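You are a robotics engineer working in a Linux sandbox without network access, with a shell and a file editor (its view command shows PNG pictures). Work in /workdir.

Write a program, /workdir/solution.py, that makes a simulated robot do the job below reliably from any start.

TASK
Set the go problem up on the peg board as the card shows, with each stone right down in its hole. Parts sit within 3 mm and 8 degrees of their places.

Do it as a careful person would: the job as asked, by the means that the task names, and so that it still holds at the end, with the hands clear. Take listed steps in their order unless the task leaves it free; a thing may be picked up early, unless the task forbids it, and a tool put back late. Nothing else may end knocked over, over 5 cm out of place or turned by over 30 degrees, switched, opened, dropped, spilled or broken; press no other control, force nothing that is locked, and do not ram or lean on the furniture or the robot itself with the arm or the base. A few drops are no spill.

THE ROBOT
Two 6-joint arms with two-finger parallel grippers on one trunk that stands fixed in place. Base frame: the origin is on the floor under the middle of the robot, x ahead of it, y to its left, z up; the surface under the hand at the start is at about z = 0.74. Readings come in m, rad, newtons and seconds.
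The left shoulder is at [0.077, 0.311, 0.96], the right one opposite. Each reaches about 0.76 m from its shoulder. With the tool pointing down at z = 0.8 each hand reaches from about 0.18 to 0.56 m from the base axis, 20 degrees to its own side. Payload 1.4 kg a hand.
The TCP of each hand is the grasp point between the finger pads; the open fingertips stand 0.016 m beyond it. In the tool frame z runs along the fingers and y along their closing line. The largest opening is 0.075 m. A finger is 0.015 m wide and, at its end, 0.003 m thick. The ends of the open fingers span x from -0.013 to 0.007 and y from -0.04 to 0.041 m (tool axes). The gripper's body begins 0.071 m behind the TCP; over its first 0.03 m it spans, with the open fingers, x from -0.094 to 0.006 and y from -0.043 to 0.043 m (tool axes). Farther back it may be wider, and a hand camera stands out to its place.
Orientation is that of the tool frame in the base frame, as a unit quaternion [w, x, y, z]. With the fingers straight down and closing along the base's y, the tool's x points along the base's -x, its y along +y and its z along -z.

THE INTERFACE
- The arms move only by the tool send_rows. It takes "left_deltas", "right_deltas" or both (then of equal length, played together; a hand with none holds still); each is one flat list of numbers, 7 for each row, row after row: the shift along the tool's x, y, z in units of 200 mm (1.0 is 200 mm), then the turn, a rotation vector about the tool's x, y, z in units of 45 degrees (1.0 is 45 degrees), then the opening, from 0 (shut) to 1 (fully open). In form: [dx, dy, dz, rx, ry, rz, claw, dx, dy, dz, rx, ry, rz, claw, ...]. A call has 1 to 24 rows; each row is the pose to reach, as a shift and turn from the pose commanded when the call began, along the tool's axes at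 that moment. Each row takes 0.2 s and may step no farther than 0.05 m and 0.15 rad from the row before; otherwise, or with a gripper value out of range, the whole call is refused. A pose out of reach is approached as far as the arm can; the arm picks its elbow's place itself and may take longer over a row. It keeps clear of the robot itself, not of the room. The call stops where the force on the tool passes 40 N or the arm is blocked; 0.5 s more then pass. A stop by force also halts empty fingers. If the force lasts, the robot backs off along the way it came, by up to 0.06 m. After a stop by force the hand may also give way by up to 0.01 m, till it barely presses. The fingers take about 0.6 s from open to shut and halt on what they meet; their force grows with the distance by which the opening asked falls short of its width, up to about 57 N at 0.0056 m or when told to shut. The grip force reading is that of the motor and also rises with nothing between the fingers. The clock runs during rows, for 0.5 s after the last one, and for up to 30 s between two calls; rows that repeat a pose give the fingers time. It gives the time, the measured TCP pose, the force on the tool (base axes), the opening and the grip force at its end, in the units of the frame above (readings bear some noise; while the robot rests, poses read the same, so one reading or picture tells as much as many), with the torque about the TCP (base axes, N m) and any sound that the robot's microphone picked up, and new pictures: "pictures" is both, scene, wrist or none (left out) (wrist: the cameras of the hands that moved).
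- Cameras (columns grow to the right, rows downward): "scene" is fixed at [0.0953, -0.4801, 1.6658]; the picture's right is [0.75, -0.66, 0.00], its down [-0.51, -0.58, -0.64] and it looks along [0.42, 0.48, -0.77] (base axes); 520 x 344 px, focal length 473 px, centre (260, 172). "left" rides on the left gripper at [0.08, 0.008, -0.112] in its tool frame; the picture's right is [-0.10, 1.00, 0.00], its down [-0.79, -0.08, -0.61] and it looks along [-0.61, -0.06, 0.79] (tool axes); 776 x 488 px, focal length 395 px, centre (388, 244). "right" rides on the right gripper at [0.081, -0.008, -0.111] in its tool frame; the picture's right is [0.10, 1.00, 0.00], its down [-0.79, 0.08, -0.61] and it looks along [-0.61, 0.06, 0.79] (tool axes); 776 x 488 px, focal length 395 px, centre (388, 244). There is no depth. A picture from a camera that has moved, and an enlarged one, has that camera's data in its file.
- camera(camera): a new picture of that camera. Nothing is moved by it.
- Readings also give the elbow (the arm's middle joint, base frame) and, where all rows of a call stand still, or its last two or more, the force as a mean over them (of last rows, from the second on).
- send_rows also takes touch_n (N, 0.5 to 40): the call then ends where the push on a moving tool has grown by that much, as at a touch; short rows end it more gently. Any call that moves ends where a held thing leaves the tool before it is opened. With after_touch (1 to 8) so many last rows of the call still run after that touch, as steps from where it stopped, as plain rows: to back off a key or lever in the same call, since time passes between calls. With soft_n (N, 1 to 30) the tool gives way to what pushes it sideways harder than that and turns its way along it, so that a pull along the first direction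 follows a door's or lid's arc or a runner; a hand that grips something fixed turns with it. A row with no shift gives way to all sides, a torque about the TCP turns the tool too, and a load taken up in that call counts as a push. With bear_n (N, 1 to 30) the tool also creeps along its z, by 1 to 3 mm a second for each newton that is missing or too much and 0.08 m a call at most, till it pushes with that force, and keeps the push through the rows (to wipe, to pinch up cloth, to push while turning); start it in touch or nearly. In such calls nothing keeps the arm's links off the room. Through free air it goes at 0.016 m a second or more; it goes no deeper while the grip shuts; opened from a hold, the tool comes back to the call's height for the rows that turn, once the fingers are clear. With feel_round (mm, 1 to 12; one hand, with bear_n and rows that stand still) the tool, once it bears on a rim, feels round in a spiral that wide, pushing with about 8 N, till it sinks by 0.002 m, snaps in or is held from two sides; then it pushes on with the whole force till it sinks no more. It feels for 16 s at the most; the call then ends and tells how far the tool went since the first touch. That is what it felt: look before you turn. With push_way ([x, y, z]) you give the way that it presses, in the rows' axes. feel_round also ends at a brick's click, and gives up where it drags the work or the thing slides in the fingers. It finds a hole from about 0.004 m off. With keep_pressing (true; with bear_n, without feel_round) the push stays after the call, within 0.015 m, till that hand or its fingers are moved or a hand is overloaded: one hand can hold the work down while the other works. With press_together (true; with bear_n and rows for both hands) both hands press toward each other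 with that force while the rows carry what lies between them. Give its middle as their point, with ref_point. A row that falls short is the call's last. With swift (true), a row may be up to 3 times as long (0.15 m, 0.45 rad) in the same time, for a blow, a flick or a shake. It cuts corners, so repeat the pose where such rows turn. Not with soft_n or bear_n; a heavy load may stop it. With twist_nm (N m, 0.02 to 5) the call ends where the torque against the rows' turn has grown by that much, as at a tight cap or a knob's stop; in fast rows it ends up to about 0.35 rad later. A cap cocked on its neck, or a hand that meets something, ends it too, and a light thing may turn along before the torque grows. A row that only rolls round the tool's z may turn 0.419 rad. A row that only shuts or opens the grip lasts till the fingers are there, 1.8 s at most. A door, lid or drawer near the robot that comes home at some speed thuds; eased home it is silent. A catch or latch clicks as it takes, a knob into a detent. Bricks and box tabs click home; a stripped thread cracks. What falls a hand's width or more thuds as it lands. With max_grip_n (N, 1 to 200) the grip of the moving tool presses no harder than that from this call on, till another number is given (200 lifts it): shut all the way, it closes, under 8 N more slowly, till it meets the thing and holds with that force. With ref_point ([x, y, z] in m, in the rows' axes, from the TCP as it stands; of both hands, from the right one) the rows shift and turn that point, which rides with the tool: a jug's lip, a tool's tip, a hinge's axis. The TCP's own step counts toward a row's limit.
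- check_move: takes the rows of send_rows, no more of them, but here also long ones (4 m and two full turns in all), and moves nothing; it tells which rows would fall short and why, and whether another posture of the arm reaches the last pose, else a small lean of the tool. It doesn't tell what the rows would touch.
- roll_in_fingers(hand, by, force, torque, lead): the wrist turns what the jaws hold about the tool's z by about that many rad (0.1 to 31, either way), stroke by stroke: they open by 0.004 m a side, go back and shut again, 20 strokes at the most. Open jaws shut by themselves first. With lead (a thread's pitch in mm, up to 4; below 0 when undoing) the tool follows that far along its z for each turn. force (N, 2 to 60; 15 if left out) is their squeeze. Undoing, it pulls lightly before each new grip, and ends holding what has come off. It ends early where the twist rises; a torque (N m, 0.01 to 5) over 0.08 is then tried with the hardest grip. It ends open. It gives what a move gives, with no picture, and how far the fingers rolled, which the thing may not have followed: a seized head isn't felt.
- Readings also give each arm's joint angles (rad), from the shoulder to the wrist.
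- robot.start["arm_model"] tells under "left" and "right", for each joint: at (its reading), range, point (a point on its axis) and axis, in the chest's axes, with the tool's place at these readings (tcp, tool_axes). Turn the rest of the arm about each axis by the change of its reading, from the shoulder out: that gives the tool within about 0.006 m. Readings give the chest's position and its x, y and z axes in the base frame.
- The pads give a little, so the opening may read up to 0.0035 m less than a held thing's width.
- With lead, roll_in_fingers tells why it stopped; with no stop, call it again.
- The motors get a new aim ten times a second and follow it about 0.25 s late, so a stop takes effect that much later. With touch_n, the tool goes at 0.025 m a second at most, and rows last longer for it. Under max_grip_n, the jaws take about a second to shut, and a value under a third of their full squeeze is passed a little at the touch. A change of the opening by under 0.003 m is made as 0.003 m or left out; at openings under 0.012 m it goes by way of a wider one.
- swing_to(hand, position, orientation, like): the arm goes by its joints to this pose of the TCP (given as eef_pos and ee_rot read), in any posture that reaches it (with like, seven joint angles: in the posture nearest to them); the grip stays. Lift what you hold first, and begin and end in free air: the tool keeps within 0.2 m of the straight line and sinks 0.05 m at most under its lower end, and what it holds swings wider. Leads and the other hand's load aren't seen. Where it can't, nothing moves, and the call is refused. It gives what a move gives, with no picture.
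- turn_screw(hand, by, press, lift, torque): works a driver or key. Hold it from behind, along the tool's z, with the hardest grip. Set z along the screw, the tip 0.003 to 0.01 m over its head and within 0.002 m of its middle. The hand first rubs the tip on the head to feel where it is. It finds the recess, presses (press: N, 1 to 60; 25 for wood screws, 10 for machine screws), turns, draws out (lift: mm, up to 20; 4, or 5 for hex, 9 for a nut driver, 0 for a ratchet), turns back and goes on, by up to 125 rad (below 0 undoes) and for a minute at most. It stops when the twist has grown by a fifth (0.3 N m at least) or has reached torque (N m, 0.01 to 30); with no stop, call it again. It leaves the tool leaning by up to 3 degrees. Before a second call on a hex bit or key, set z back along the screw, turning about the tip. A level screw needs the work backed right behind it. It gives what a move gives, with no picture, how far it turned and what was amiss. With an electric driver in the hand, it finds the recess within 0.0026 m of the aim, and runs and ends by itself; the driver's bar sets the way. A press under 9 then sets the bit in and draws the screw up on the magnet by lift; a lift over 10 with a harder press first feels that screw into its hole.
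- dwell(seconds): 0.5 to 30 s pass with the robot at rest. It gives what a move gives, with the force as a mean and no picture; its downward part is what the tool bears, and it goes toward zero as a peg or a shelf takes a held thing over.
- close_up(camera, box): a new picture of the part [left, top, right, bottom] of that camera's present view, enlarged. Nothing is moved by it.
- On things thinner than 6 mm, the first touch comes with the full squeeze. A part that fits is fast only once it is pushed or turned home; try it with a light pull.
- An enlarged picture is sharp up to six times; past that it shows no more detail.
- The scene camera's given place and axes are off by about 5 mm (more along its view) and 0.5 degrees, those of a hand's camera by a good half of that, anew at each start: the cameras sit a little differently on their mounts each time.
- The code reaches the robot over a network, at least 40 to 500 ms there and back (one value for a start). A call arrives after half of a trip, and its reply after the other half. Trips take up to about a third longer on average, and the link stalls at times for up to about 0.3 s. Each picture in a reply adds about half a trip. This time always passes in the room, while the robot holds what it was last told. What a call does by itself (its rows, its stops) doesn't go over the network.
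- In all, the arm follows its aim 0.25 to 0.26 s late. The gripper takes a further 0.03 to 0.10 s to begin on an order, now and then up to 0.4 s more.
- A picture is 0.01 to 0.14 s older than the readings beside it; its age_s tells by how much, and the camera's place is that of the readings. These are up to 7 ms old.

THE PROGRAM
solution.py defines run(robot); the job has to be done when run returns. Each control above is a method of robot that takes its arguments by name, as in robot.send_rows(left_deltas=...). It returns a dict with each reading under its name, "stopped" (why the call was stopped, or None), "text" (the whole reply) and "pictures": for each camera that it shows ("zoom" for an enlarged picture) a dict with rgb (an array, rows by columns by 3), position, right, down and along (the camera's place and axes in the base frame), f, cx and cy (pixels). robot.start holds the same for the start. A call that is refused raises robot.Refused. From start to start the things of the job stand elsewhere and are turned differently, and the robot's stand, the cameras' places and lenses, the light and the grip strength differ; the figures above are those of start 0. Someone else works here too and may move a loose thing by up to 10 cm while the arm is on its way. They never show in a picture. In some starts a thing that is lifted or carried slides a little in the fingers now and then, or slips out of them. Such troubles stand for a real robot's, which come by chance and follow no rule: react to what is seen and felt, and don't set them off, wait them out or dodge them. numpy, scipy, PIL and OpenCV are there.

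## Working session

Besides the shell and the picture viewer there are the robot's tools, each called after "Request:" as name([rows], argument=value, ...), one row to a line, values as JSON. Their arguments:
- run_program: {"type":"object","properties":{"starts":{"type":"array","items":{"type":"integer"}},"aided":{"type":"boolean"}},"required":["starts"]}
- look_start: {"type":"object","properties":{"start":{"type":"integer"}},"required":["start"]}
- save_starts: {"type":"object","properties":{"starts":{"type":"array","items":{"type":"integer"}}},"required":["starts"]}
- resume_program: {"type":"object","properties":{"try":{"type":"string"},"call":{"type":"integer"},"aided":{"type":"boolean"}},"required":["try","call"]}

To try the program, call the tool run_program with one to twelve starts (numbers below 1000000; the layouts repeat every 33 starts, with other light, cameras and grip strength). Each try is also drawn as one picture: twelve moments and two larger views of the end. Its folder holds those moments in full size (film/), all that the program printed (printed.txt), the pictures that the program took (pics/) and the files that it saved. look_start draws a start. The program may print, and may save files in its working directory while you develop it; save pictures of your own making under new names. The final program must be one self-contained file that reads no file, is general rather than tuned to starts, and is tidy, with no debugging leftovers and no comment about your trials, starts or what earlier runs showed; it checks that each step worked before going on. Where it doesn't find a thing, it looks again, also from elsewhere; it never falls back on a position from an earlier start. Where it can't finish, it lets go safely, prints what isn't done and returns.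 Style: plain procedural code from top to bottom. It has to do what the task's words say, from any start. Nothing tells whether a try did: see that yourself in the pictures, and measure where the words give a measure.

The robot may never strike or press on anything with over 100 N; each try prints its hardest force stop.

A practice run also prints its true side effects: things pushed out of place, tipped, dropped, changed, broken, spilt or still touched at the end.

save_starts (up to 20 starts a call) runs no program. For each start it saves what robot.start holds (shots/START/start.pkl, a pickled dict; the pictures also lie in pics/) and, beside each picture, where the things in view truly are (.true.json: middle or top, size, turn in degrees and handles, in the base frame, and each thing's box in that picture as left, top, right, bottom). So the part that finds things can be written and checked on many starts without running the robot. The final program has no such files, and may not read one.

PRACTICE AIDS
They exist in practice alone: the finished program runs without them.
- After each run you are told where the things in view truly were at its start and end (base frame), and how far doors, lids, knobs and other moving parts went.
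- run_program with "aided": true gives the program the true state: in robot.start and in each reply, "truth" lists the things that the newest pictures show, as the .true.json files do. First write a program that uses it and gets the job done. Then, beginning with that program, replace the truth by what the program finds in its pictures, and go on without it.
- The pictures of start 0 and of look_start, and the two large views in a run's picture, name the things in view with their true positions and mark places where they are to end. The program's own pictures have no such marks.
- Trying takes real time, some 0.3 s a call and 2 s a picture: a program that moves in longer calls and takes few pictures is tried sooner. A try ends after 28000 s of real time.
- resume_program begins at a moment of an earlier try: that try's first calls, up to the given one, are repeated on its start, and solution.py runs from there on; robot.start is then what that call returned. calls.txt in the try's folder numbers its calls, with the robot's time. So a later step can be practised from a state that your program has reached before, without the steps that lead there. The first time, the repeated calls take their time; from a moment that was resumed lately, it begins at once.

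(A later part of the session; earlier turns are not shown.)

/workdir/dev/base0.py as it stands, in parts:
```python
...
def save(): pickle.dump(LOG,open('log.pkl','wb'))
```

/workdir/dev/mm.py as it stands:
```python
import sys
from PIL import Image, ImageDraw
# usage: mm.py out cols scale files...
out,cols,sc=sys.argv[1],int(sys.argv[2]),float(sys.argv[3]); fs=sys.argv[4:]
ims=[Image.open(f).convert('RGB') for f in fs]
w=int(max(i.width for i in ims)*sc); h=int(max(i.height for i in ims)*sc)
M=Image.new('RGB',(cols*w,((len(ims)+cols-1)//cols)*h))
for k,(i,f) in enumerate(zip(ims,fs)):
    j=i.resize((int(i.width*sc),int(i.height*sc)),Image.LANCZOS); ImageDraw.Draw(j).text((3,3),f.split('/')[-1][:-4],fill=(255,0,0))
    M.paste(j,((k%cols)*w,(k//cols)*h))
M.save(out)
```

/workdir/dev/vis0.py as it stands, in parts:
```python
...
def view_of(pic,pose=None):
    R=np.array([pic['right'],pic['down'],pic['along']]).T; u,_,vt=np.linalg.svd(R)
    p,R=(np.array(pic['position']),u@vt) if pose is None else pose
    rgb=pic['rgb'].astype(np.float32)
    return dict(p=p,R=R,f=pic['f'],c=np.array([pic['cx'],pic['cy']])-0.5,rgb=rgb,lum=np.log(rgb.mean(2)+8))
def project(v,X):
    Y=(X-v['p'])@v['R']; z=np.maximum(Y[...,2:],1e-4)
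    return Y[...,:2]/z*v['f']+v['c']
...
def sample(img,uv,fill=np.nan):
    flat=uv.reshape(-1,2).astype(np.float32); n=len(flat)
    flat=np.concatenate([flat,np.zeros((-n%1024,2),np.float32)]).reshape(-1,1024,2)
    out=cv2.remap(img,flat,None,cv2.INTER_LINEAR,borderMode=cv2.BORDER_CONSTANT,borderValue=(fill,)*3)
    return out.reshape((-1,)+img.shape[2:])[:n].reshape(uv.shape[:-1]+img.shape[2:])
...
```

View /workdir/v.png

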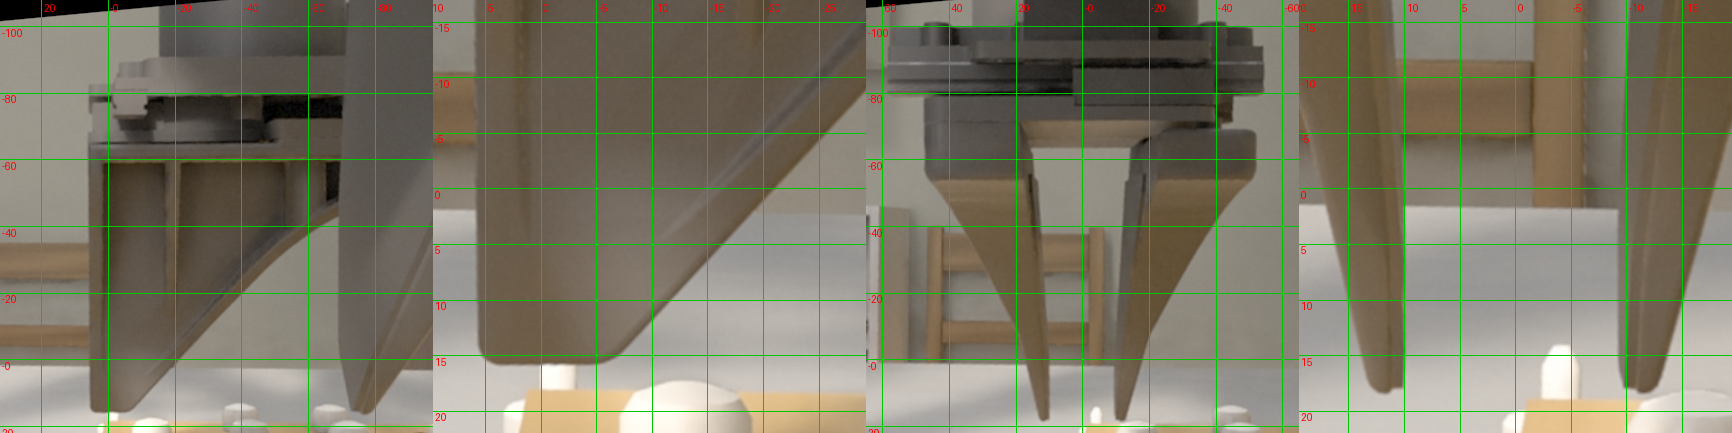

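```bash
cd /workdir; cat > dev/stone0.py <<'E'
HEAD=np.array([(0,-6),(8,-6),(9,-5),(9,3),(7,6),(0,6)])*1e-3
PEG=np.array([(0,-18),(1.5,-18),(3,-14.5),(3,-6)])*1e-3
def unit(a): return a/np.linalg.norm(a,axis=-1,keepdims=True)
def stone_outline(eye,c,u,gap=0.0012,HEAD=HEAD,PEG=PEG):
    d=eye-c; h=d@u; e1=d-h*u+1e-7*np.roll(u,1)*[1,-2,3]; rho=np.linalg.norm(e1); e1/=rho; F=np.array([e1,np.cross(u,e1),u])
    parts=[]
    for prof in (HEAD,PEG):
        s=np.diff(prof,axis=0); n=unit(np.c_[s[:,1],-s[:,0]])
        lim=((n*prof[:-1]).sum(1)-n[:,1]*h)/np.maximum(n[:,0]*rho,1e-9)
        X,T,S=[],[],[]
        for k in range(1,len(prof)-1):
            r,z=prof[k]; m=max(8,int(2*np.pi*r/gap)); a=(np.arange(m)+0.5)*2*np.pi/m
            front=(np.cos(a)>lim[k-1]).astype(int)+(np.cos(a)>lim[k]); a=a[front>0]
            X.append(np.c_[r*np.cos(a),r*np.sin(a),z+0*a]); T.append(np.c_[-np.sin(a),np.cos(a),0*a]); S.append(front[front>0]==1)
        for k in np.flatnonzero(np.abs(lim)<1):
            m=max(1,int(np.linalg.norm(s[k])*rho/np.linalg.norm(d)/gap+0.5)); P=prof[k]+s[k]*((np.arange(m)+0.5)/m)[:,None]
            for a in (np.arccos(lim[k]),-np.arccos(lim[k])):
                X.append(np.c_[P[:,0]*np.cos(a),P[:,0]*np.sin(a),P[:,1]]); T.append(np.tile([s[k,0]*np.cos(a),s[k,0]*np.sin(a),s[k,1]],(m,1))); S.append(np.ones(m,bool))
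        parts.append([np.concatenate(w) for w in (X,T,S)])
    E=np.array([rho,0,h]); out=[]
    def within(X,prof):
        P=X[:,None]+unit(E-X)[:,None]*np.arange(0.0005,0.02,0.0005)[:,None]
        q=prof[prof[:,0]>0]
        return (np.hypot(P[...,0],P[...,1])<np.interp(P[...,2],q[:,1],q[:,0],left=0,right=0)).any(1)
    for i,(X,T,S) in enumerate(parts):
        keep=~within(X,(PEG,HEAD)[i]); out.append((X[keep],T[keep],S[keep],np.full(keep.sum(),i==1)))
    X,T,S,G=[np.concatenate(w) for w in zip(*out)]
    return c+X@F,unit(T@F),S,G
E
cat > /tmp/t.py <<'E'
for f in ('base0','kin0','vis0','stone0'): exec(open(f'dev/{f}.py').read())
from PIL import Image, ImageDraw
np.set_printoptions(precision=2,suppress=True,linewidth=160)
L=pickle.load(open('runs/006_start0/log.pkl','rb'))
ims=[]
for i,uv0,u,dist in ((1,(367,168),-1,None),(3,(350,240),1,None)):
    v=view_of(L[i]['pictures']['zoom']); w=164 if i==1 else 184
    c=v['p']+v['R']@np.r_[(np.array(uv0)-v['c'])/v['f'],1]*0.018*v['f']/w; u=np.array([0,0,u*1.]); sh=np.array([8,1,9,7,12,1.5,12,3.5,3])
    g=cv2.GaussianBlur(v['rgb'],(0,0),1.0)
    def prof(sh): return np.array([(0,-6),(sh[0],-6),(9,sh[1]-6),(9,sh[2]-6),(sh[3],sh[4]-6),(0,sh[4]-6)])*1e-3,np.array([(0,-6-sh[6]),(sh[5],-6-sh[6]),(sh[8],sh[7]-6-sh[6]),(sh[8],-6)])*1e-3
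    for rng in (14,10,6,4,3,3):
        X,T,S,G=stone_outline(v['p'],c,u,0.0005,*prof(sh)); uv=project(v,X); t=unit(project(v,X+T*1e-4)-uv); n=t[:,::-1]*[1,-1]
        s=np.arange(-rng,rng+.1,0.5); pr=sample(g,uv[:,None]+n[:,None]*s[:,None]); gr=np.linalg.norm(np.diff(pr,axis=1),axis=-1)
        k=gr.argmax(1); tgt=uv+n*(s[k]+0.25)[:,None]; wt=np.minimum(gr.max(1)/3,1)
        def res(x):
            X2=stone_outline(v['p'],c+x[:3]*1e-3,unit(u+[x[3]*.02,x[4]*.02,0]),0.0001,*prof(sh+x[5:]))[0]; d,j=cKDTree(project(v,X2)).query(tgt)
            return np.r_[((project(v,X2)[j]-tgt)*n).sum(1)*wt,x[5:]*1.0]
        x=least_squares(res,np.zeros(14),diff_step=None,loss='soft_l1',x_scale=1,jac=lambda x:np.array([(res(x+e*0.1)-res(x-e*0.1))/0.2 for e in np.eye(14)]).T,max_nfev=6).x
        c=c+x[:3]*1e-3; u=unit(u+[x[3]*.02,x[4]*.02,0]); sh=sh+x[5:]
    print(c,u,sh)
    im=Image.fromarray(v['rgb'].astype(np.uint8)).resize((1552,976),Image.BICUBIC); d=ImageDraw.Draw(im)
    for p in project(v,stone_outline(v['p'],c,u,0.001,*prof(sh))[0]): q=(p+0.5)*2; d.ellipse([q[0]-1,q[1]-1,q[0]+1,q[1]+1],fill=(255,0,0))
    ims.append(np.array(im)[140:700,450:950])
Image.fromarray(np.hstack(ims)).save('v.png')
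E
python3 /tmp/t.py
```

```text
[ 0.44 -0.33  0.74] [ 0.01 -0.05 -1.  ] [ 8.34  0.82  8.78  7.12 11.43  1.34 11.06  3.19  2.99]
[ 0.46 -0.23  0.76] [-0.01  0.04  1.  ] [ 8.45  0.82  8.84  7.22 11.42  3.55 11.28  2.45  4.02]
```

View /workdir/v.png

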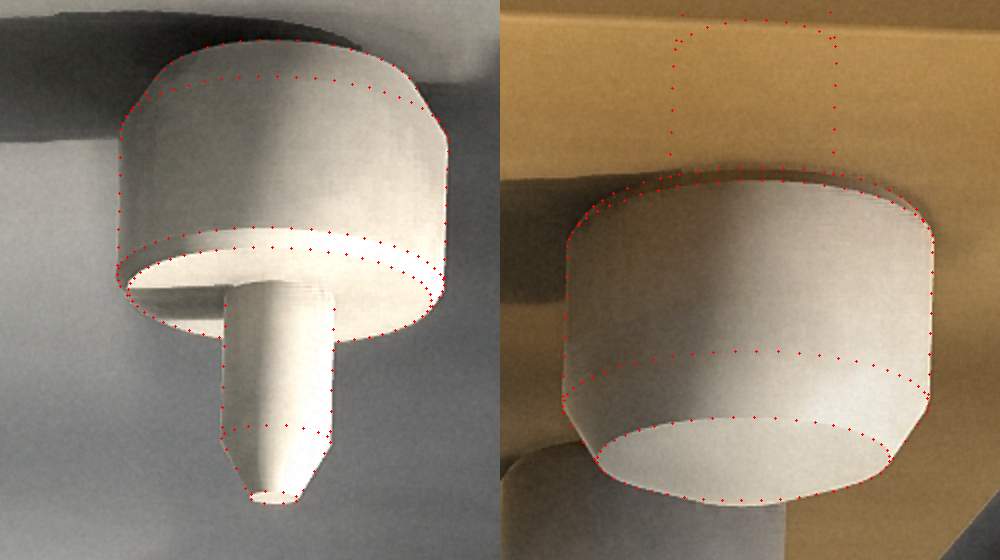

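```bash
cd /workdir; df -h . /tmp | cat
cat > dev/p1.py <<'E'
"""Sets the go problem of the card up on the peg board.

Each arm first calibrates itself on the board's holes and on its own fingertips. The card is read and the
stones are found with the hand cameras. Stones that lie on the table are turned over in steps, by gripping
them at one slant of the hand and laying them down at another. Every grip and every insertion is aimed by
camera and checked afterwards.
"""
import cv2
import numpy as np
from scipy.optimize import least_squares
from scipy.spatial import cKDTree
from scipy.spatial.transform import Rotation

MM = 0.001
DEG = np.pi / 180
UP = np.array([0.0, 0.0, 1.0])

# The things of the job.
TABLE_Z = 0.74
BOARD_Z = 0.76
RACK_Z = 0.761
PITCH = 30 * MM
RING_RADIUS = 4.7 * MM
BOARD_BOXES = [np.array([[-150, -150, -20], [150, 150, 0]]) * MM]
RACK_BOXES = [np.array([[-88, -44, -13], [88, 44, 0]]) * MM, np.array([[-95, -50, -21], [95, 50, -13]]) * MM]
RACK_HOLES = np.array([[x, y, 0] for x in (-66, -22, 22, 66) for y in (-22, 22)]) * MM
# A stone's head and peg as (radius, height), from the middle of the head's straight side.
HEAD = np.array([(0, -4.75), (8.4, -4.75), (9, -3.95), (9, 3.95), (7.2, 6.7), (3.5, 8.05), (0, 8.25)]) * MM
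PEG = np.array([(0, -15.75), (1.35, -15.75), (3, -12.55), (3, -4.75)]) * MM
SEATED = 4.75 * MM
PEG_TIP = 15.75 * MM
RESTING_TILTS = np.array([0, 57.5, 90, 123, 160, 180]) * DEG

# The arm: upper arm, forearm, wrist link, the forearm's bend, and the wrist's centre in the tool frame.
UPPER_ARM, FOREARM, WRIST_LINK, FOREARM_BEND = 0.264, 0.2523, 0.0739, 0.2402
SHOULDER_OFFSET = 0.02
WRIST = np.array([-0.0442, 0.0, -0.1663])
JOINT_MIN = np.array([-1.6, -1.5, 0.34, -1.536, -1.536, -2.059])
JOINT_MAX = np.array([1.6, 2.05, 3.05, 1.536, 1.536, 2.059])
DOWN = np.diag([-1.0, 1.0, -1.0])
FULL_OPENING = 0.075
# Cross-sections of a finger in the tool frame: z, x from, x to, inner face, outer face (from the jaw's gap).
FINGER = np.array([(16, -6, 5.3, 0, 2.3), (14.8, -7.7, 6, 0, 3.1), (5, -16.5, 6, 0.4, 5.3), (-3, -24, 6, 0.8, 7),
                   (-20, -40, 6, 1.6, 13.5), (-40, -61, 6, 2.6, 22), (-57, -88, 6, 3.5, 31)]) * MM

ARMS = {}
WORLD = {}


class Trouble(Exception):
    """A step did not work out."""


# ---------------------------------------------------------------------------------------------- geometry

def unit(a):
    return a / (np.linalg.norm(a, axis=-1, keepdims=True) + 1e-12)


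def turn(vector):
    return Rotation.from_rotvec(vector).as_matrix()


def turn_of(matrix):
    return Rotation.from_matrix(matrix).as_rotvec()


def about(axis, angle):
    """Rotation matrices about a coordinate axis, for an array of angles."""
    i, j = (axis + 1) % 3, (axis + 2) % 3
    R = np.zeros(np.shape(angle) + (3, 3))
    R[..., axis, axis] = 1
    R[..., i, i] = R[..., j, j] = np.cos(angle)
    R[..., j, i] = np.sin(angle)
    R[..., i, j] = -np.sin(angle)
    return R


def placed(pose, points):
    return pose[0] + points @ pose[1].T


def local(pose, points):
    return (points - pose[0]) @ pose[1]


def compose(a, b):
    return placed(a, b[0]), a[1] @ b[1]


def inverse(pose):
    return -pose[0] @ pose[1], pose[1].T


def grid(*axes):
    return np.stack(np.meshgrid(*axes, indexing="ij"), -1).reshape(-1, len(axes)).astype(float)


def box_corners(box):
    return grid(*box.T)


def tool_turn(heading, slant):
    """Fingers down, the camera looking along the heading; a positive slant lowers the camera's side."""
    return about(2, heading) @ about(1, -np.asarray(slant)) @ DOWN


# -------------------------------------------------------------------------------------------- kinematics

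def pose_at(base, q):
    """The tool's pose at the joint angles q: swing, shoulder, elbow, wrist pitch, wrist side, roll."""
    forearm, pitch = q[..., 1] + q[..., 2] - FOREARM_BEND, q[..., 1] + q[..., 2] + q[..., 3]
    out = SHOULDER_OFFSET + UPPER_ARM * np.sin(q[..., 1]) + FOREARM * np.sin(forearm) + WRIST_LINK * np.sin(pitch)
    high = UPPER_ARM * np.cos(q[..., 1]) + FOREARM * np.cos(forearm) + WRIST_LINK * np.cos(pitch)
    R = about(2, q[..., 0]) @ about(1, pitch - np.pi) @ about(0, q[..., 4]) @ about(2, q[..., 5]) @ DOWN
    return base + np.stack([out * np.cos(q[..., 0]), out * np.sin(q[..., 0]), high], -1) - R @ WRIST, R


def joints_at(base, pose):
    """The joint angles for tool poses; out of reach the elbow comes out straight, beyond its limit."""
    w = pose[0] + pose[1] @ WRIST - base
    swing = np.arctan2(w[..., 1], w[..., 0])
    M = about(2, -swing) @ pose[1] @ DOWN
    pitch = np.arctan2(M[..., 0, 2], M[..., 2, 2])
    out = np.hypot(w[..., 0], w[..., 1]) - SHOULDER_OFFSET + WRIST_LINK * np.sin(pitch)
    high = w[..., 2] + WRIST_LINK * np.cos(pitch)
    bend = np.arccos(np.clip((out ** 2 + high ** 2 - UPPER_ARM ** 2 - FOREARM ** 2) / (2 * UPPER_ARM * FOREARM), -1, 1))
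    shoulder = np.arctan2(out, high) - np.arctan2(FOREARM * np.sin(bend), UPPER_ARM + FOREARM * np.cos(bend))
    elbow = bend + FOREARM_BEND
    return np.stack([swing, shoulder, elbow, np.pi + pitch - shoulder - elbow,
                     -np.arcsin(np.clip(M[..., 1, 2], -1, 1)), np.arctan2(M[..., 1, 0], M[..., 1, 1])], -1)


def true_pose(arm, q):
    return pose_at(arm["base"] + arm["base_error"], q + arm["joint_error"])


def motor_joints(arm, pose):
    return joints_at(arm["base"] + arm["base_error"], pose) - arm["joint_error"]


def joint_room(arm, q):
    """How far the joints stay from their limits, both as the motors count and truly."""
    both = np.stack([q, q + arm["joint_error"]])
    return np.minimum(both - JOINT_MIN, JOINT_MAX - both).min(axis=(0, -1))


def read_pose(reply, name):
    w, x, y, z = reply[name + "_ee_rot"]
    return np.array(reply[name + "_eef_pos"]), Rotation.from_quat([x, y, z, w]).as_matrix()


def camera_pose(picture):
    axes = np.array([picture["right"], picture["down"], picture["along"]]).T
    return np.array(picture["position"]), Rotation.from_matrix(axes).as_matrix()


def new_arm(robot, name):
    start = robot.start
    model = start["arm_model"][name]
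    base = np.array(start["chest position"]) + [*model["point"][0][:2], model["point"][1][2]]
    tool = read_pose(start, name)
    mount = compose(inverse(tool), camera_pose(start["pictures"][name]))
    return {"robot": robot, "name": name, "side": np.sign(base[1]), "base": base, "base_error": np.zeros(3),
            "joint_error": np.zeros(6), "given_mount": mount, "mount": mount, "fingertips": None, "sightings": [],
            "aim": joints_at(base, tool), "read": joints_at(base, tool), "gap": start[name + "_opening"],
            "opening": start[name + "_opening"], "grip": None}


# ------------------------------------------------------------------------------------------------ motion

def path_rows(arm, waypoints, step):
    """Joint angles from the present aim through the waypoints, in rows that the robot accepts."""
    rows, q = [], arm["aim"]
    for goal in waypoints:
        p, R = pose_at(arm["base"], np.linspace(q, goal, 9))
        shift = np.linalg.norm(np.diff(p, axis=0), axis=1).max() * 8
        swing = np.linalg.norm(turn_of(R[1:] @ R[:-1].transpose(0, 2, 1)), axis=1).max() * 8
        rows += list(np.linspace(q, goal, int(max(shift / step, swing / 0.13)) + 2)[1:])
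        q = goal
    return rows


def send(arm, rows, opening=None, **options):
    """Plays rows of joint angles. Returns the last reply; raises Trouble where the arm was stopped."""
    name = arm["name"]
    if opening is not None:
        arm["opening"] = opening
    for first in range(0, len(rows), 20):
        part = np.array(rows[first:first + 20])
        p0, R0 = pose_at(arm["base"], arm["aim"])
        p, R = pose_at(arm["base"], part)
        deltas = np.c_[(p - p0) @ R0 / 0.2, turn_of(R0.T @ R) / (45 * DEG), np.full(len(part), arm["opening"] / FULL_OPENING)]
        reply = arm["robot"].send_rows(**{name + "_deltas": deltas.ravel().tolist()}, **options)
        arm["read"] = joints_at(arm["base"], read_pose(reply, name))
        arm["gap"] = reply[name + "_opening"]
        arm["aim"] = arm["read"] if reply["stopped"] else part[-1]
        if reply["stopped"]:
            raise Trouble(f"the {name} arm stopped: {reply['stopped']}")
    return reply


def move(arm, waypoints, opening=None, step=0.04, rest=0, **options):
    rows = path_rows(arm, waypoints, step)
    return send(arm, rows + rows[-1:] * rest, opening, **options)
E
cat > dev/p2.py <<'E'


# ---------------------------------------------------------------------------------------------- pictures

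def project(view, points):
    seen = local(view["pose"], points)
    return seen[..., :2] / np.maximum(seen[..., 2:], 1e-4) * view["f"] + view["centre"]


def rays(view, pixels):
    return np.concatenate([(pixels - view["centre"]) / view["f"], np.ones(pixels.shape[:-1] + (1,))], -1) @ view["pose"][1].T


def at_height(view, pixels, z):
    eye, ray = view["pose"][0], rays(view, pixels)
    return eye + ray * (z - eye[2]) / ray[..., 2:]


def sample(image, pixels, outside=0.0):
    flat = pixels.reshape(-1, 2).astype(np.float32)
    table = np.concatenate([flat, np.zeros((1024 - len(flat) % 1024, 2), np.float32)]).reshape(-1, 1024, 2)
    values = cv2.remap(image, table, None, cv2.INTER_LINEAR, borderMode=cv2.BORDER_CONSTANT, borderValue=(outside,) * 3)
    return values.reshape((-1,) + image.shape[2:])[:len(flat)].reshape(pixels.shape[:-1] + image.shape[2:])


def blurred(image, sigma):
    return cv2.GaussianBlur(image, (0, 0), sigma)


def woodness(rgb):
    return (rgb[..., 0] - rgb[..., 2]) / (rgb[..., 0] + rgb[..., 2] + 12)


def finger_piece(sections, side, gap):
    return np.array([(x, side * (gap / 2 + y), s[0]) for s in sections for x in s[1:3] for y in s[3:5]])


def paint_hull(mask, view, points, value, grow=0):
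    """Fills the picture of a convex body, as far as it lies before the camera."""
    seen = local(view["pose"], points)
    front, back = seen[seen[:, 2] > 0.01], seen[seen[:, 2] <= 0.01]
    cuts = [a + (b - a) * (a[2] - 0.01) / (a[2] - b[2]) for a in front for b in back]
    if len(front):
        pixels = project(view, placed(view["pose"], np.array([*front, *cuts])))
        hull = cv2.convexHull(np.round(np.clip(pixels, -30000, 30000)).astype(np.int32))
        cv2.fillConvexPoly(mask, hull, value)
        cv2.polylines(mask, [hull], True, value, 1 + 2 * int(grow))


def new_view(arm, picture, pose):
    """A picture with its camera's true pose, and a mask of what the gripper leaves free."""
    rgb = picture["rgb"].astype(np.float32)
    view = {"pose": pose, "f": picture["f"], "centre": np.array([picture["cx"], picture["cy"]]) - 0.5, "rgb": rgb,
            "light": np.log(rgb.mean(2) + 8), "wood": woodness(blurred(rgb, 0.8)), "free": np.ones(rgb.shape[:2], np.float32)}
    own = dict(view, pose=arm["mount"])
    doubt = 0.4 * MM if arm["fingertips"] is not None else 7 * MM
    for side in (-1, 1):
        for k in range(len(FINGER) - 1):
            paint_hull(view["free"], own, finger_piece(FINGER[k:k + 2], side, arm["gap"]), 0, (doubt + k * 0.3 * MM) * view["f"] / 0.14)
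    half = max(arm["gap"] / 2 + 0.033, 0.056)
    paint_hull(view["free"], own, grid([-0.09, 0.006], [-half, half], [-0.1, -0.056]), 0, (doubt + 2 * MM) * view["f"] / 0.09)
    return view


def look(arm):
    """A picture of the hand's camera. Where it shows the board, the board gives the camera's pose."""
    picture = arm["robot"].camera(camera=arm["name"])["pictures"][arm["name"]]
    view = new_view(arm, picture, compose(true_pose(arm, arm["read"]), arm["mount"]))
    view["on_board"] = camera_on_board(view)
    if view["on_board"] is not None and WORLD["calibrated"]:
        board = compose(view["pose"], inverse(view["on_board"]))
        heading = np.arctan2(board[1][1, 0], board[1][0, 0])
        near = view["pose"][0] + 0.15 * view["pose"][1][:, 2]
        if np.linalg.norm(placed(WORLD["board"], local(board, near)) - near) > 6 * MM or \
                np.linalg.norm(turn_of(WORLD["board"][1].T @ board[1])) > 2 * DEG:
            WORLD["board"] = np.r_[board[0][:2], BOARD_Z], about(2, heading)
        view["pose"] = compose(WORLD["board"], view["on_board"])
    return view


def close_up(arm, view, point, width):
    """An enlarged picture of the place round a point, about so wide there."""
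    rows, columns = view["light"].shape
    half = np.clip(width * view["f"] / local(view["pose"], point)[2], columns / 6, columns) / 2 * np.array([1, rows / columns])
    middle = np.clip(project(view, point), half, [columns, rows] - half)
    box = [int(edge) for edge in (*(middle - half), *(middle + half))]
    picture = arm["robot"].close_up(camera=arm["name"], box=box)["pictures"]["zoom"]
    return dict(new_view(arm, picture, view["pose"]), on_board=view["on_board"])


def tool_in(arm, view):
    return compose(view["pose"], inverse(arm["mount"]))


# ------------------------------------------------------------------------------------ fitting to pictures

def pose_step(view, pose, points, normals, offsets, weights):
    """Normal equations for a shift and turn of a body whose points are to move by offsets along picture normals."""
    seen = local(view["pose"], points)
    pull = np.c_[normals, -(normals * seen[:, :2]).sum(1) / seen[:, 2]] * view["f"] / seen[:, 2:] @ view["pose"][1].T
    J = np.c_[pull, np.cross(points - pose[0], pull)]
    return J.T @ (J * weights[:, None]), J.T @ (offsets * weights)


def fit_body(views, pose, measure, spread, reaches, axes=np.eye(3), expected=None):
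    """Moves a rigid body till its outline lies on the pictures' edges.

    measure(view, pose, reach) gives points, picture normals, the offsets to the edges found and their weights.
    spread tells how far the shift and turn along the given axes may well differ from the expected pose.
    """
    expected = expected or pose
    frame = np.kron(np.eye(2), axes)
    prior = frame @ np.diag(np.asarray(spread, float) ** -2) @ frame.T
    for reach in reaches:
        A, b = prior.copy(), prior @ np.r_[expected[0] - pose[0], turn_of(expected[1] @ pose[1].T)]
        found = [measure(view, pose, reach) for view in views]
        step = np.zeros(6)
        for softness in (1.0, 0.4, 0.25):
            moved = pose[0] + step[:3], turn(step[3:]) @ pose[1]
            sums = [A, b]
            for view, (points, normals, offsets, weights) in zip(views, found):
                left = offsets - ((project(view, placed(moved, local(pose, points))) - project(view, points)) * normals).sum(1)
                terms = pose_step(view, pose, points, normals, offsets, weights / (1 + (left / (softness * reach)) ** 2) ** 2)
                sums = [sums[0] + terms[0], sums[1] + terms[1]]
            step = np.linalg.solve(*sums)
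        pose = pose[0] + step[:3], turn(step[3:]) @ pose[1]
    return pose


def strongest(response, reach):
    """Where rows of responses, sampled from -reach to reach, peak (nearer peaks preferred), and how high."""
    where = np.linspace(-reach, reach, response.shape[1])
    k = 1 + (response * np.exp(-0.5 * (where / reach) ** 2))[:, 1:-1].argmax(1)
    a, b, c = (response[np.arange(len(k)), k + i] for i in (-1, 0, 1))
    fraction = np.clip(0.5 * (a - c) / np.minimum(a - 2 * b + c, -1e-9), -1, 1)
    return where[k] + fraction * (where[1] - where[0]), np.maximum(b, 0)


def across(image, pixels, normals, reach, span=1.0):
    """How much the image grows along the normals, at places from -reach to reach."""
    line = pixels[:, None] + normals[:, None] * np.linspace(-reach, reach, 2 * int(reach) + 5)[:, None]
    return sample(image, line + span * normals[:, None]) - sample(image, line - span * normals[:, None])


def hull_outline(view, corners, spacing):
    """Points along the outline of a convex body, with their outward normals in the picture."""
    pixels = project(view, corners)
    ring = cv2.convexHull(pixels.astype(np.float32), returnPoints=False).ravel()
    points, normals = [], []
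    for i, j in zip(ring, np.roll(ring, -1)):
        count = int(np.linalg.norm(corners[j] - corners[i]) / spacing) + 1
        points.append(corners[i] + (corners[j] - corners[i]) * ((np.arange(count) + 0.5) / count)[:, None])
        normal = unit((pixels[j] - pixels[i])[::-1] * [1, -1])
        normals.append(np.tile(normal * np.sign(normal @ (pixels[i] - pixels.mean(0))), (count, 1)))
    return np.concatenate(points), np.concatenate(normals)


# --------------------------------------------------------------------------------------------- the board

def dark_spots(view):
    """Dark spots of a hole's size on wood, as places in the board's plane, the clearest first."""
    xs, ys = np.arange(0.2, 0.85, MM), np.arange(-0.5, 0.5, MM)
    places = grid(xs, ys, [BOARD_Z]).reshape(len(xs), len(ys), 3)
    pixels = project(view, places)
    light = sample(view["light"], pixels, float(view["light"].mean()))
    on_wood = cv2.blur((sample(view["wood"], pixels) > 0.25).astype(np.float32), (21, 21)) > 0.5
    depth = blurred(light, 7) - blurred(light, 3)
    peaks = (depth == cv2.dilate(depth, np.ones((11, 11)))) & (depth > 0.07) & on_wood & (sample(view["free"], pixels) > 0.9)
    return places[peaks][np.argsort(-depth[peaks]), :2]


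def largest_lattice(spots, headings):
    """The largest set of spots on a square lattice of the board's pitch: their lattice numbers and indices."""
    tree, nodes = cKDTree(spots), grid(range(-8, 10), range(-8, 10))
    best = np.zeros((0, 2)), np.zeros(0, int)
    for heading, seed in grid(headings, range(min(len(spots), 50))):
        numbers = grid([0, 1], [0, 1])
        miss, index = tree.query(spots[int(seed)] + PITCH * numbers @ about(2, heading)[:2, :2].T)
        if seed in best[1] or miss.max() > 0.4 * PITCH:
            continue
        for reach in (2, 3, 4, 5, 7, 10):
            H = None
            if len(numbers) >= 9 and np.ptp(numbers, axis=0).min() >= 2:
                H = cv2.findHomography(numbers, spots[index])[0]
            if H is None:
                H = np.r_[np.linalg.lstsq(np.c_[numbers, np.ones(len(index))], spots[index], rcond=None)[0].T, [[0, 0, 1]]]
            near = nodes[np.abs(nodes - 0.5).max(1) < reach]
            miss, index = tree.query(cv2.perspectiveTransform(near[None], H)[0])
            numbers, index = near[miss < 3.5 * MM], index[miss < 3.5 * MM]
            if len(index) < 4:
                break
        if len(index) > len(best[1]):
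            best = numbers, index
    return best


def fit_camera(view, points, pixels):
    """The view with its camera moved so that the points show at the pixels, and the misses that remain."""
    def moved(x):
        return dict(view, pose=(view["pose"][0] + x[:3], turn(x[3:]) @ view["pose"][1]))
    fit = least_squares(lambda x: (project(moved(x), points) - pixels).ravel(), np.zeros(6), loss="soft_l1", f_scale=0.3)
    return moved(fit.x), np.linalg.norm(fit.fun.reshape(-1, 2), axis=1)


def ring_centres(view, nodes):
    """The centres of the printed rings near the nodes, and which of them show whole."""
    angles = (np.arange(4)[:, None] * 90 + [22, 37, 53, 68]).ravel() * DEG
    spokes = np.c_[np.cos(angles), np.sin(angles), 0 * angles]
    radii = RING_RADIUS + np.arange(-1.6, 4.3, 0.2) * MM
    light = np.exp(sample(view["light"], project(view, nodes[:, None, None] + spokes[:, None] * radii[:, None])))
    outside = light[..., -5:].mean(-1)
    rise = np.maximum(np.diff(light), 0) ** 2 + 1e-9
    edges = (rise * (radii[1:] + radii[:-1]) / 2).sum(-1) / rise.sum(-1)
    A = np.c_[spokes[:, :2], np.ones(len(spokes))]
    circles = edges @ np.linalg.pinv(A).T
    whole = ((edges - circles @ A.T).std(1) < 0.4 * MM) & (outside.min(1) > 0.7 * outside.max(1))
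    whole &= ((light.min(-1) / outside).max(1) < 0.85) & (np.abs(circles[:, 2] - RING_RADIUS) < 0.9 * MM)
    return nodes + np.c_[circles[:, :2], np.zeros(len(nodes))], whole


def camera_on_board(view):
    """The camera's pose in the board's frame (origin in the middle hole, x along the numbers), or None."""
    board = WORLD["board"]
    spots = dark_spots(view)
    if len(spots) < 10:
        return None
    heading = 0.0 if board is None else np.arctan2(board[1][1, 0], board[1][0, 0])
    numbers, index = largest_lattice(spots, heading + np.array([0, 25, -25]) * DEG)
    if len(index) < 10:
        return None
    nodes, spots = np.c_[numbers * PITCH, np.zeros(len(index))], np.c_[spots[index], np.full(len(index), BOARD_Z)]
    seen = fit_camera(dict(view, pose=(view["pose"][0] - (spots - nodes).mean(0), view["pose"][1])), nodes, project(view, spots))[0]
    nodes = grid(range(-10, 11), range(-10, 11), [0]) * PITCH
    eye = seen["pose"][0]
    visible = (eye[2] / ((nodes - eye) ** 2).sum(1) > 1.3) & (sample(view["free"], project(seen, nodes)) > 0.9)
    for _ in range(2):
        centres, whole = ring_centres(seen, nodes)
        whole &= visible
        if whole.sum() < 10 or np.linalg.svd(nodes[whole] - nodes[whole].mean(0))[1][1] < 1.5 * PITCH:
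            return None
        seen, misses = fit_camera(seen, nodes[whole], project(seen, centres[whole]))
    if np.median(misses) > 0.5:
        return None
    # Which 9 by 9 nodes are the board: those with the holes, and with wood between and round them.
    cells = project(seen, nodes + [PITCH / 2, PITCH / 2, 0])
    wooden = np.where(sample(view["wood"], cells) > 0.25, 0.5, -1.5) * (sample(view["free"], cells) > 0.9)
    score = cv2.filter2D((3.0 * whole - visible).reshape(21, 21), -1, np.ones((9, 9)), borderType=cv2.BORDER_CONSTANT)
    score += cv2.filter2D(wooden.reshape(21, 21), -1, np.ones((10, 10)), borderType=cv2.BORDER_CONSTANT)
    score = score.ravel()
    if board is not None:
        middle = placed(seen["pose"], local(view["pose"], board[0]))
        score = score + 4 * (np.linalg.norm(nodes - middle, axis=1) < PITCH / 2)
    second, first = np.argsort(score)[-2:]
    if score[first] - score[second] < 3:
        return None
    return seen["pose"][0] - nodes[first], seen["pose"][1]


def hole_place(hole):
    """The mouth of the hole (column, row), both counted from 0 at A1."""
    return placed(WORLD["board"], np.array([hole[1] - 4, 4 - hole[0], 0]) * PITCH)


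def hole_name(hole):
    return "ABCDEFGHJ"[hole[0]] + str(hole[1] + 1)


# ------------------------------------------------------------------------------------------- calibration

def fit_arms():
    """Fits the joints' errors, the cameras' mounts and the board's pose to all sightings of the board."""
    arms = [arm for arm in ARMS.values() if arm["sightings"]]
    spread = np.r_[np.array([1.2, 1, 1, 3, 3, 3]) * DEG, [1 * MM] * 3, [4 * MM] * 3, [0.35 * DEG] * 3]

    def misfit(x):
        WORLD["board"] = board = np.array([x[0], x[1], BOARD_Z]), about(2, x[2])
        misses, priors = [], [x[3:]]
        for arm, errors in zip(arms, x[3:].reshape(len(arms), -1) * spread):
            arm["joint_error"], arm["base_error"] = errors[:6], errors[6:9]
            arm["mount"] = mount = arm["given_mount"][0] + errors[9:12], turn(errors[12:]) @ arm["given_mount"][1]
            for q, on_board in arm["sightings"]:
                model, seen = compose(true_pose(arm, q), mount), compose(board, on_board)
                misses += [(model[0] - seen[0]) / MM, turn_of(model[1] @ seen[1].T) / (0.2 * DEG)]
            if arm["fingertips"] is not None:
                priors.append((placed(mount, arm["fingertips"]) - FINGER[0, 0] * UP) / (0.05 * MM))
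        return np.concatenate(priors + misses)

    start = np.r_[WORLD["board"][0][:2], turn_of(WORLD["board"][1])[2], np.zeros(len(arms) * len(spread))]
    misses = misfit(least_squares(misfit, start, x_scale="jac").x)
    return np.abs(misses[-6 * sum(len(arm["sightings"]) for arm in arms):]).max()


def find_fingertips(arm):
    """Finds the point between the open fingertips in the camera's frame."""
    view = look(arm)
    tool = tool_in(arm, view)
    tips = placed(tool, FINGER[0, 0] * UP)
    zoom = close_up(arm, view, tips, 0.11)
    image = blurred(zoom["light"], 1.2)

    def measure(view, pose, reach):
        outlines = [hull_outline(view, placed(pose, finger_piece(FINGER[:4], side, arm["gap"]) - FINGER[0, 0] * UP), 0.3 * MM)
                    for side in (-1, 1)]
        points, normals = (np.concatenate(part) for part in zip(*outlines))
        near_tip = local(pose, points)[:, 2] > -15 * MM
        points, normals = points[near_tip], normals[near_tip]
        offsets, contrast = strongest(across(image, project(view, points), normals, reach), reach)
        return points, normals, offsets, np.minimum(contrast / 0.15, 1)

    pose = fit_body([zoom], (tips, tool[1]), measure, [5 * MM] * 3 + [0.1 * DEG] * 3, (30, 20, 12, 8, 5, 4))
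    _, _, offsets, weights = measure(zoom, pose, 5)
    if np.mean(weights * (np.abs(offsets) < 2.5)) > 0.6:
        arm["fingertips"] = local(zoom["pose"], pose[0])
E
cat > dev/t_cal.py <<'E'

def run(robot):
    WORLD.update(board=None, calibrated=False)
    for name in ('right','left'): ARMS[name]=new_arm(robot,name)
    for arm in ARMS.values(): move(arm,[park_joints(arm)],0.014)
    truth=robot.start['truth']; out=dict(views=[],truth=truth)
    def keep(tag,arm,view,**kw): out['views'].append(dict(tag=tag,arm=arm['name'],pose=view['pose'],f=view['f'],centre=view['centre'],gap=arm['gap'],file=LAST[0],on_board=view['on_board'],read=arm['read'],truth=LAST[1],**kw))
    for arm in ARMS.values():
        s=arm['side']
        for (x,y,z,head,slant) in [(0,0,0.93,-25,8),(-0.11,0.05,0.87,-80,10),(-0.09,0.04,0.83,-20,35),(-0.1,0.03,0.84,-25,0),(-0.1,-0.02,0.86,50,5),(-0.12,0.0,0.88,15,28)]:
            c=np.array([0.40,0.12*s,0]) if WORLD['board'] is None else WORLD['board'][0]*[1,1,0]
            if x==0 and WORLD['board'] is not None: x,y=-0.12,0.1
            p=c+[x,y*s,z]; R=tool_turn(head*s*DEG,slant*DEG)
            while joint_room(arm,motor_joints(arm,(p,R)))<0.1: p[:2]+=0.01*unit(arm['base'][:2]-p[:2])
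            move(arm,[motor_joints(arm,(p,R))],0.075 if slant==0 else 0.014,rest=1)
            v=look(arm); keep('cal',arm,v)
            if v['on_board'] is None: print('no board',arm['name'],head); continue
            if WORLD['board'] is None:
                b=compose(v['pose'],inverse(v['on_board'])); WORLD['board']=(b[0],about(2,np.arctan2(b[1][1,0],b[1][0,0])))
            arm['sightings'].append((arm['read'],v['on_board'])); m=fit_arms()
            if slant==0:
                before=local(arm['mount'],FINGER[0,0]*UP); find_fingertips(arm); out['views'].append(dict(tag='tips',arm=arm['name'],file=LAST[0],mount=arm['mount']))
                log('tips',None if arm['fingertips'] is None else (arm['fingertips']-before)*1e3); m=fit_arms()
        log(arm['name'],'misfit',m,'joint',arm['joint_error']/DEG,'base',arm['base_error']*1e3,'mount',(arm['mount'][0]-arm['given_mount'][0])*1e3,'board',WORLD['board'][0])
        WORLD['calibrated']=True; B=WORLD['board'][0]
        for (x,y,z,head,slant) in [(0.40,B[1]+0.16*s,0.98,-10*s,45),(0.40,B[1]+0.10*s,0.92,10*s,62)]:
            move(arm,[motor_joints(arm,(np.array([x,y,z]),tool_turn(head*DEG,slant*DEG)))],0.014,rest=1); keep('card',arm,look(arm))
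        for (x,y,z,slant) in [(0.38,0.17,0.93,0),(0.50,0.17,0.88,10),(0.50,0.33,0.88,10),(0.38,0.33,0.93,0)]:
            p=np.array([x,B[1]+y*s,z]); R=tool_turn(0,slant*DEG)
            while joint_room(arm,motor_joints(arm,(p,R)))<0.06: p[:2]+=0.01*unit(arm['base'][:2]-p[:2])
            move(arm,[motor_joints(arm,(p,R))],0.014,rest=1); keep('survey',arm,look(arm))
        loose={tuple(np.round(t['centre'],2)):t for v in out['views'] for t in (v.get('truth') or []) if 'go stone' in t['name'] and t['centre'][2]<0.76 and (t['centre'][1]-B[1])*s>0}
        for t in loose.values():
            c=np.array(t['centre']); radial=np.arctan2(*(c-arm['base'])[1::-1])
            for dh,slant in ((-50,15),(50,15),(0,5)):
                for sl in range(slant,50,5):
                    R=tool_turn(radial+dh*DEG,sl*DEG); p=c-R@[-0.028,0,0.06]; q=motor_joints(arm,(p,R))
                    if joint_room(arm,q)>0.05: break
                move(arm,[q],0.05,rest=1); v=look(arm); keep('near',arm,v,stone=t); keep('zoom',arm,close_up(arm,v,c,0.09),stone=t)
        move(arm,[park_joints(arm)],0.014); WORLD['calibrated']=False
    out['arms']={n:{k:v for k,v in a.items() if k!='robot'} for n,a in ARMS.items()}; out['board']=WORLD['board']
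    pickle.dump(out,open('data.pkl','wb'))
def park_joints(arm): return np.array([0.55*arm['side'],0.0,1.7,1.35,0,0])
E
cat > dev/hook.py <<'E'

import os, pickle, glob, sys, time, traceback
np.set_printoptions(precision=3,suppress=True,linewidth=200)
LAST=[None,None,0.0]; OUT=open('out.txt','w') if 'runs' in os.getcwd() else sys.stdout
def log(*a): print(f'[{LAST[2]:.0f}]',*a,file=OUT,flush=True)
class Spy:
    def __init__(s,r): s.r=r; s.start=r.start; s.Refused=r.Refused; s.n=0
    def __getattr__(s,k):
        f=getattr(s.r,k)
        def g(**kw):
            rep=f(**kw); s.n+=1
            if rep.get('pictures'):
                fs=glob.glob('pics/*_'+list(rep['pictures'])[0]+'.png'); LAST[0]=max(fs,key=lambda f:int(os.path.basename(f).split('_')[0])) if fs else None; LAST[1]=rep.get('truth')
            LAST[2]=rep.get('time_s',LAST[2]); return rep
        return g
_run=run
def run(robot): return _run(Spy(robot))
E
cat dev/p1.py dev/p2.py dev/t_cal.py dev/hook.py > solution.py
```

```text
Filesystem      Size  Used Avail Use% Mounted on
/dev/vda        252G  1.9G   80G   3% /
/dev/vda        252G  1.9G   80G   3% /
```

Request:
run_program(starts=[7,18], aided=true)

```text
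start 7: the program ran to its end; ended at 95 s after 83 calls; force stops 0; side effects: none; picture: runs/007_start7/film.png
truly, at the start (base frame, m): go board middle [0.493, -0.067, 0.75], turned -92.0 degrees; black go stone middle [0.425, 0.187, 0.762], turned 91.0 degrees; black go stone middle [0.426, 0.143, 0.762], turned 91.0 degrees; black go stone middle [0.443, 0.221, 0.752], turned -30.0 degrees; black go stone middle [0.47, 0.144, 0.762], turned 91.0 degrees; black go stone middle [0.513, 0.189, 0.762], turned 91.0 degrees; black go stone middle [0.514, 0.145, 0.762], turned 91.0 degrees; white go stone middle [0.436, -0.298, 0.762], turned 98.0 degrees; white go stone middle [0.428, -0.429, 0.747], turned 90.0 degrees; white go stone middle [0.48, -0.292, 0.762], turned 98.0 degrees; white go stone middle [0.486, -0.335, 0.762], turned 98.0 degrees; white go stone middle [0.526, -0.245, 0.749], turned 14.0 degrees; white go stone middle [0.529, -0.33, 0.762], turned 98.0 degrees; white go stone middle [0.567, -0.28, 0.762], turned 98.0 degrees; white stone rack middle [0.505, -0.311, 0.75], turned -82.0 degrees; black stone rack middle [0.492, 0.166, 0.75], turned -89.0 degrees
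truly, at the end (base frame, m): go board middle [0.493, -0.067, 0.75], turned -92.0 degrees; black go stone middle [0.425, 0.187, 0.762], turned 91.0 degrees; black go stone middle [0.426, 0.143, 0.762], turned 91.0 degrees; black go stone middle [0.443, 0.221, 0.752], turned -30.0 degrees; black go stone middle [0.47, 0.144, 0.762], turned 91.0 degrees; black go stone middle [0.513, 0.189, 0.762], turned 91.0 degrees; black go stone middle [0.514, 0.145, 0.762], turned 91.0 degrees; white go stone middle [0.436, -0.298, 0.762], turned 98.0 degrees; white go stone middle [0.428, -0.429, 0.747], turned 90.0 degrees; white go stone middle [0.48, -0.292, 0.762], turned 98.0 degrees; white go stone middle [0.486, -0.335, 0.762], turned 98.0 degrees; white go stone middle [0.526, -0.245, 0.749], turned 14.0 degrees; white go stone middle [0.529, -0.33, 0.762], turned 98.0 degrees; white go stone middle [0.567, -0.28, 0.762], turned 98.0 degrees; white stone rack middle [0.505, -0.311, 0.75], turned -82.0 degrees; black stone rack middle [0.492, 0.166, 0.75], turned -89.0 degrees

start 18: the program ran to its end; ended at 105 s after 83 calls; force stops 0; side effects: none; picture: runs/007_start18/film.png
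truly, at the start (base frame, m): go board middle [0.507, -0.067, 0.75], turned -95.0 degrees; black go stone middle [0.387, 0.166, 0.752], turned 156.0 degrees; black go stone middle [0.473, 0.152, 0.762], turned 101.0 degrees; black go stone middle [0.508, 0.204, 0.762], turned 101.0 degrees; black go stone middle [0.469, 0.103, 0.748], turned -134.0 degrees; black go stone middle [0.551, 0.212, 0.762], turned 101.0 degrees; black go stone middle [0.559, 0.169, 0.762], turned 101.0 degrees; white go stone middle [0.437, -0.298, 0.762], turned 98.0 degrees; white go stone middle [0.443, -0.342, 0.762], turned 98.0 degrees; white go stone middle [0.48, -0.292, 0.762], turned 98.0 degrees; white go stone middle [0.499, -0.37, 0.752], turned 134.0 degrees; white go stone middle [0.524, -0.287, 0.762], turned 98.0 degrees; white go stone middle [0.53, -0.33, 0.762], turned 98.0 degrees; white go stone middle [0.567, -0.281, 0.762], turned 98.0 degrees; white stone rack middle [0.505, -0.311, 0.75], turned -82.0 degrees; black stone rack middle [0.534, 0.186, 0.75], turned -79.0 degrees
truly, at the end (base frame, m): go board middle [0.507, -0.067, 0.75], turned -95.0 degrees; black go stone middle [0.387, 0.166, 0.752], turned 156.0 degrees; black go stone middle [0.473, 0.152, 0.762], turned 101.0 degrees; black go stone middle [0.508, 0.204, 0.762], turned 101.0 degrees; black go stone middle [0.469, 0.103, 0.748], turned -134.0 degrees; black go stone middle [0.551, 0.212, 0.762], turned 101.0 degrees; black go stone middle [0.559, 0.169, 0.762], turned 101.0 degrees; white go stone middle [0.437, -0.298, 0.762], turned 98.0 degrees; white go stone middle [0.443, -0.342, 0.762], turned 98.0 degrees; white go stone middle [0.48, -0.292, 0.762], turned 98.0 degrees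; white go stone middle [0.499, -0.37, 0.752], turned 134.0 degrees; white go stone middle [0.524, -0.287, 0.762], turned 98.0 degrees; white go stone middle [0.53, -0.33, 0.762], turned 98.0 degrees; white go stone middle [0.567, -0.281, 0.762], turned 98.0 degrees; white stone rack middle [0.505, -0.311, 0.75], turned -82.0 degrees; black stone rack middle [0.534, 0.186, 0.75], turned -79.0 degrees
```

```bash
cd /workdir; cat runs/007_start*/out.txt runs/007_start*/printed.txt; F=$(python3 -c "
import pickle
for s,sel in ((7,[4,7,8,9,10,11,12]),(18,None)):
    d=pickle.load(open(f'runs/007_start{s}/data.pkl','rb'))['views']
    l=[d[i] for i in sel] if sel else [v for v in d if v['tag']=='zoom' and v['arm']=='left'][:5]
    print(*[f'runs/007_start{s}/'+v['file'] for v in l])
"); python3 dev/mm.py v.png 3 0.66 $F
```

```text
[14] tips [ 0.382  1.075 -1.539]
[21] right misfit 2.8008106827426915 joint [ 0.    -0.086  0.414 -0.297  1.83  -2.2  ] base [-0.    -0.     0.456] mount [ 0.802  1.098 -2.862] board [ 0.504 -0.059  0.76 ]
[60] tips [-0.874  0.654 -1.086]
[67] left misfit 2.848649692628259 joint [ 0.013 -0.2    0.708 -0.298  1.096 -0.066] base [-0.044  0.211  0.188] mount [ 1.193  1.454 -0.502] board [ 0.506 -0.065  0.76 ]
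[14] tips [ 1.167  2.269 -2.497]
[20] right misfit 2.954669414725798 joint [ 0.    -0.446  0.919  0.218 -1.96   0.668] base [-0.   -0.    0.44] mount [-0.836 -3.306  2.168] board [ 0.491 -0.072  0.76 ]
[65] tips [-0.963 -0.051 -1.187]
[71] left misfit 2.962980415252593 joint [0.791 0.267 0.532 2.339 0.268 1.712] base [ 0.135 -0.038  0.09 ] mount [-3.573 -0.053  4.7  ] board [ 0.485 -0.063  0.76 ]
```

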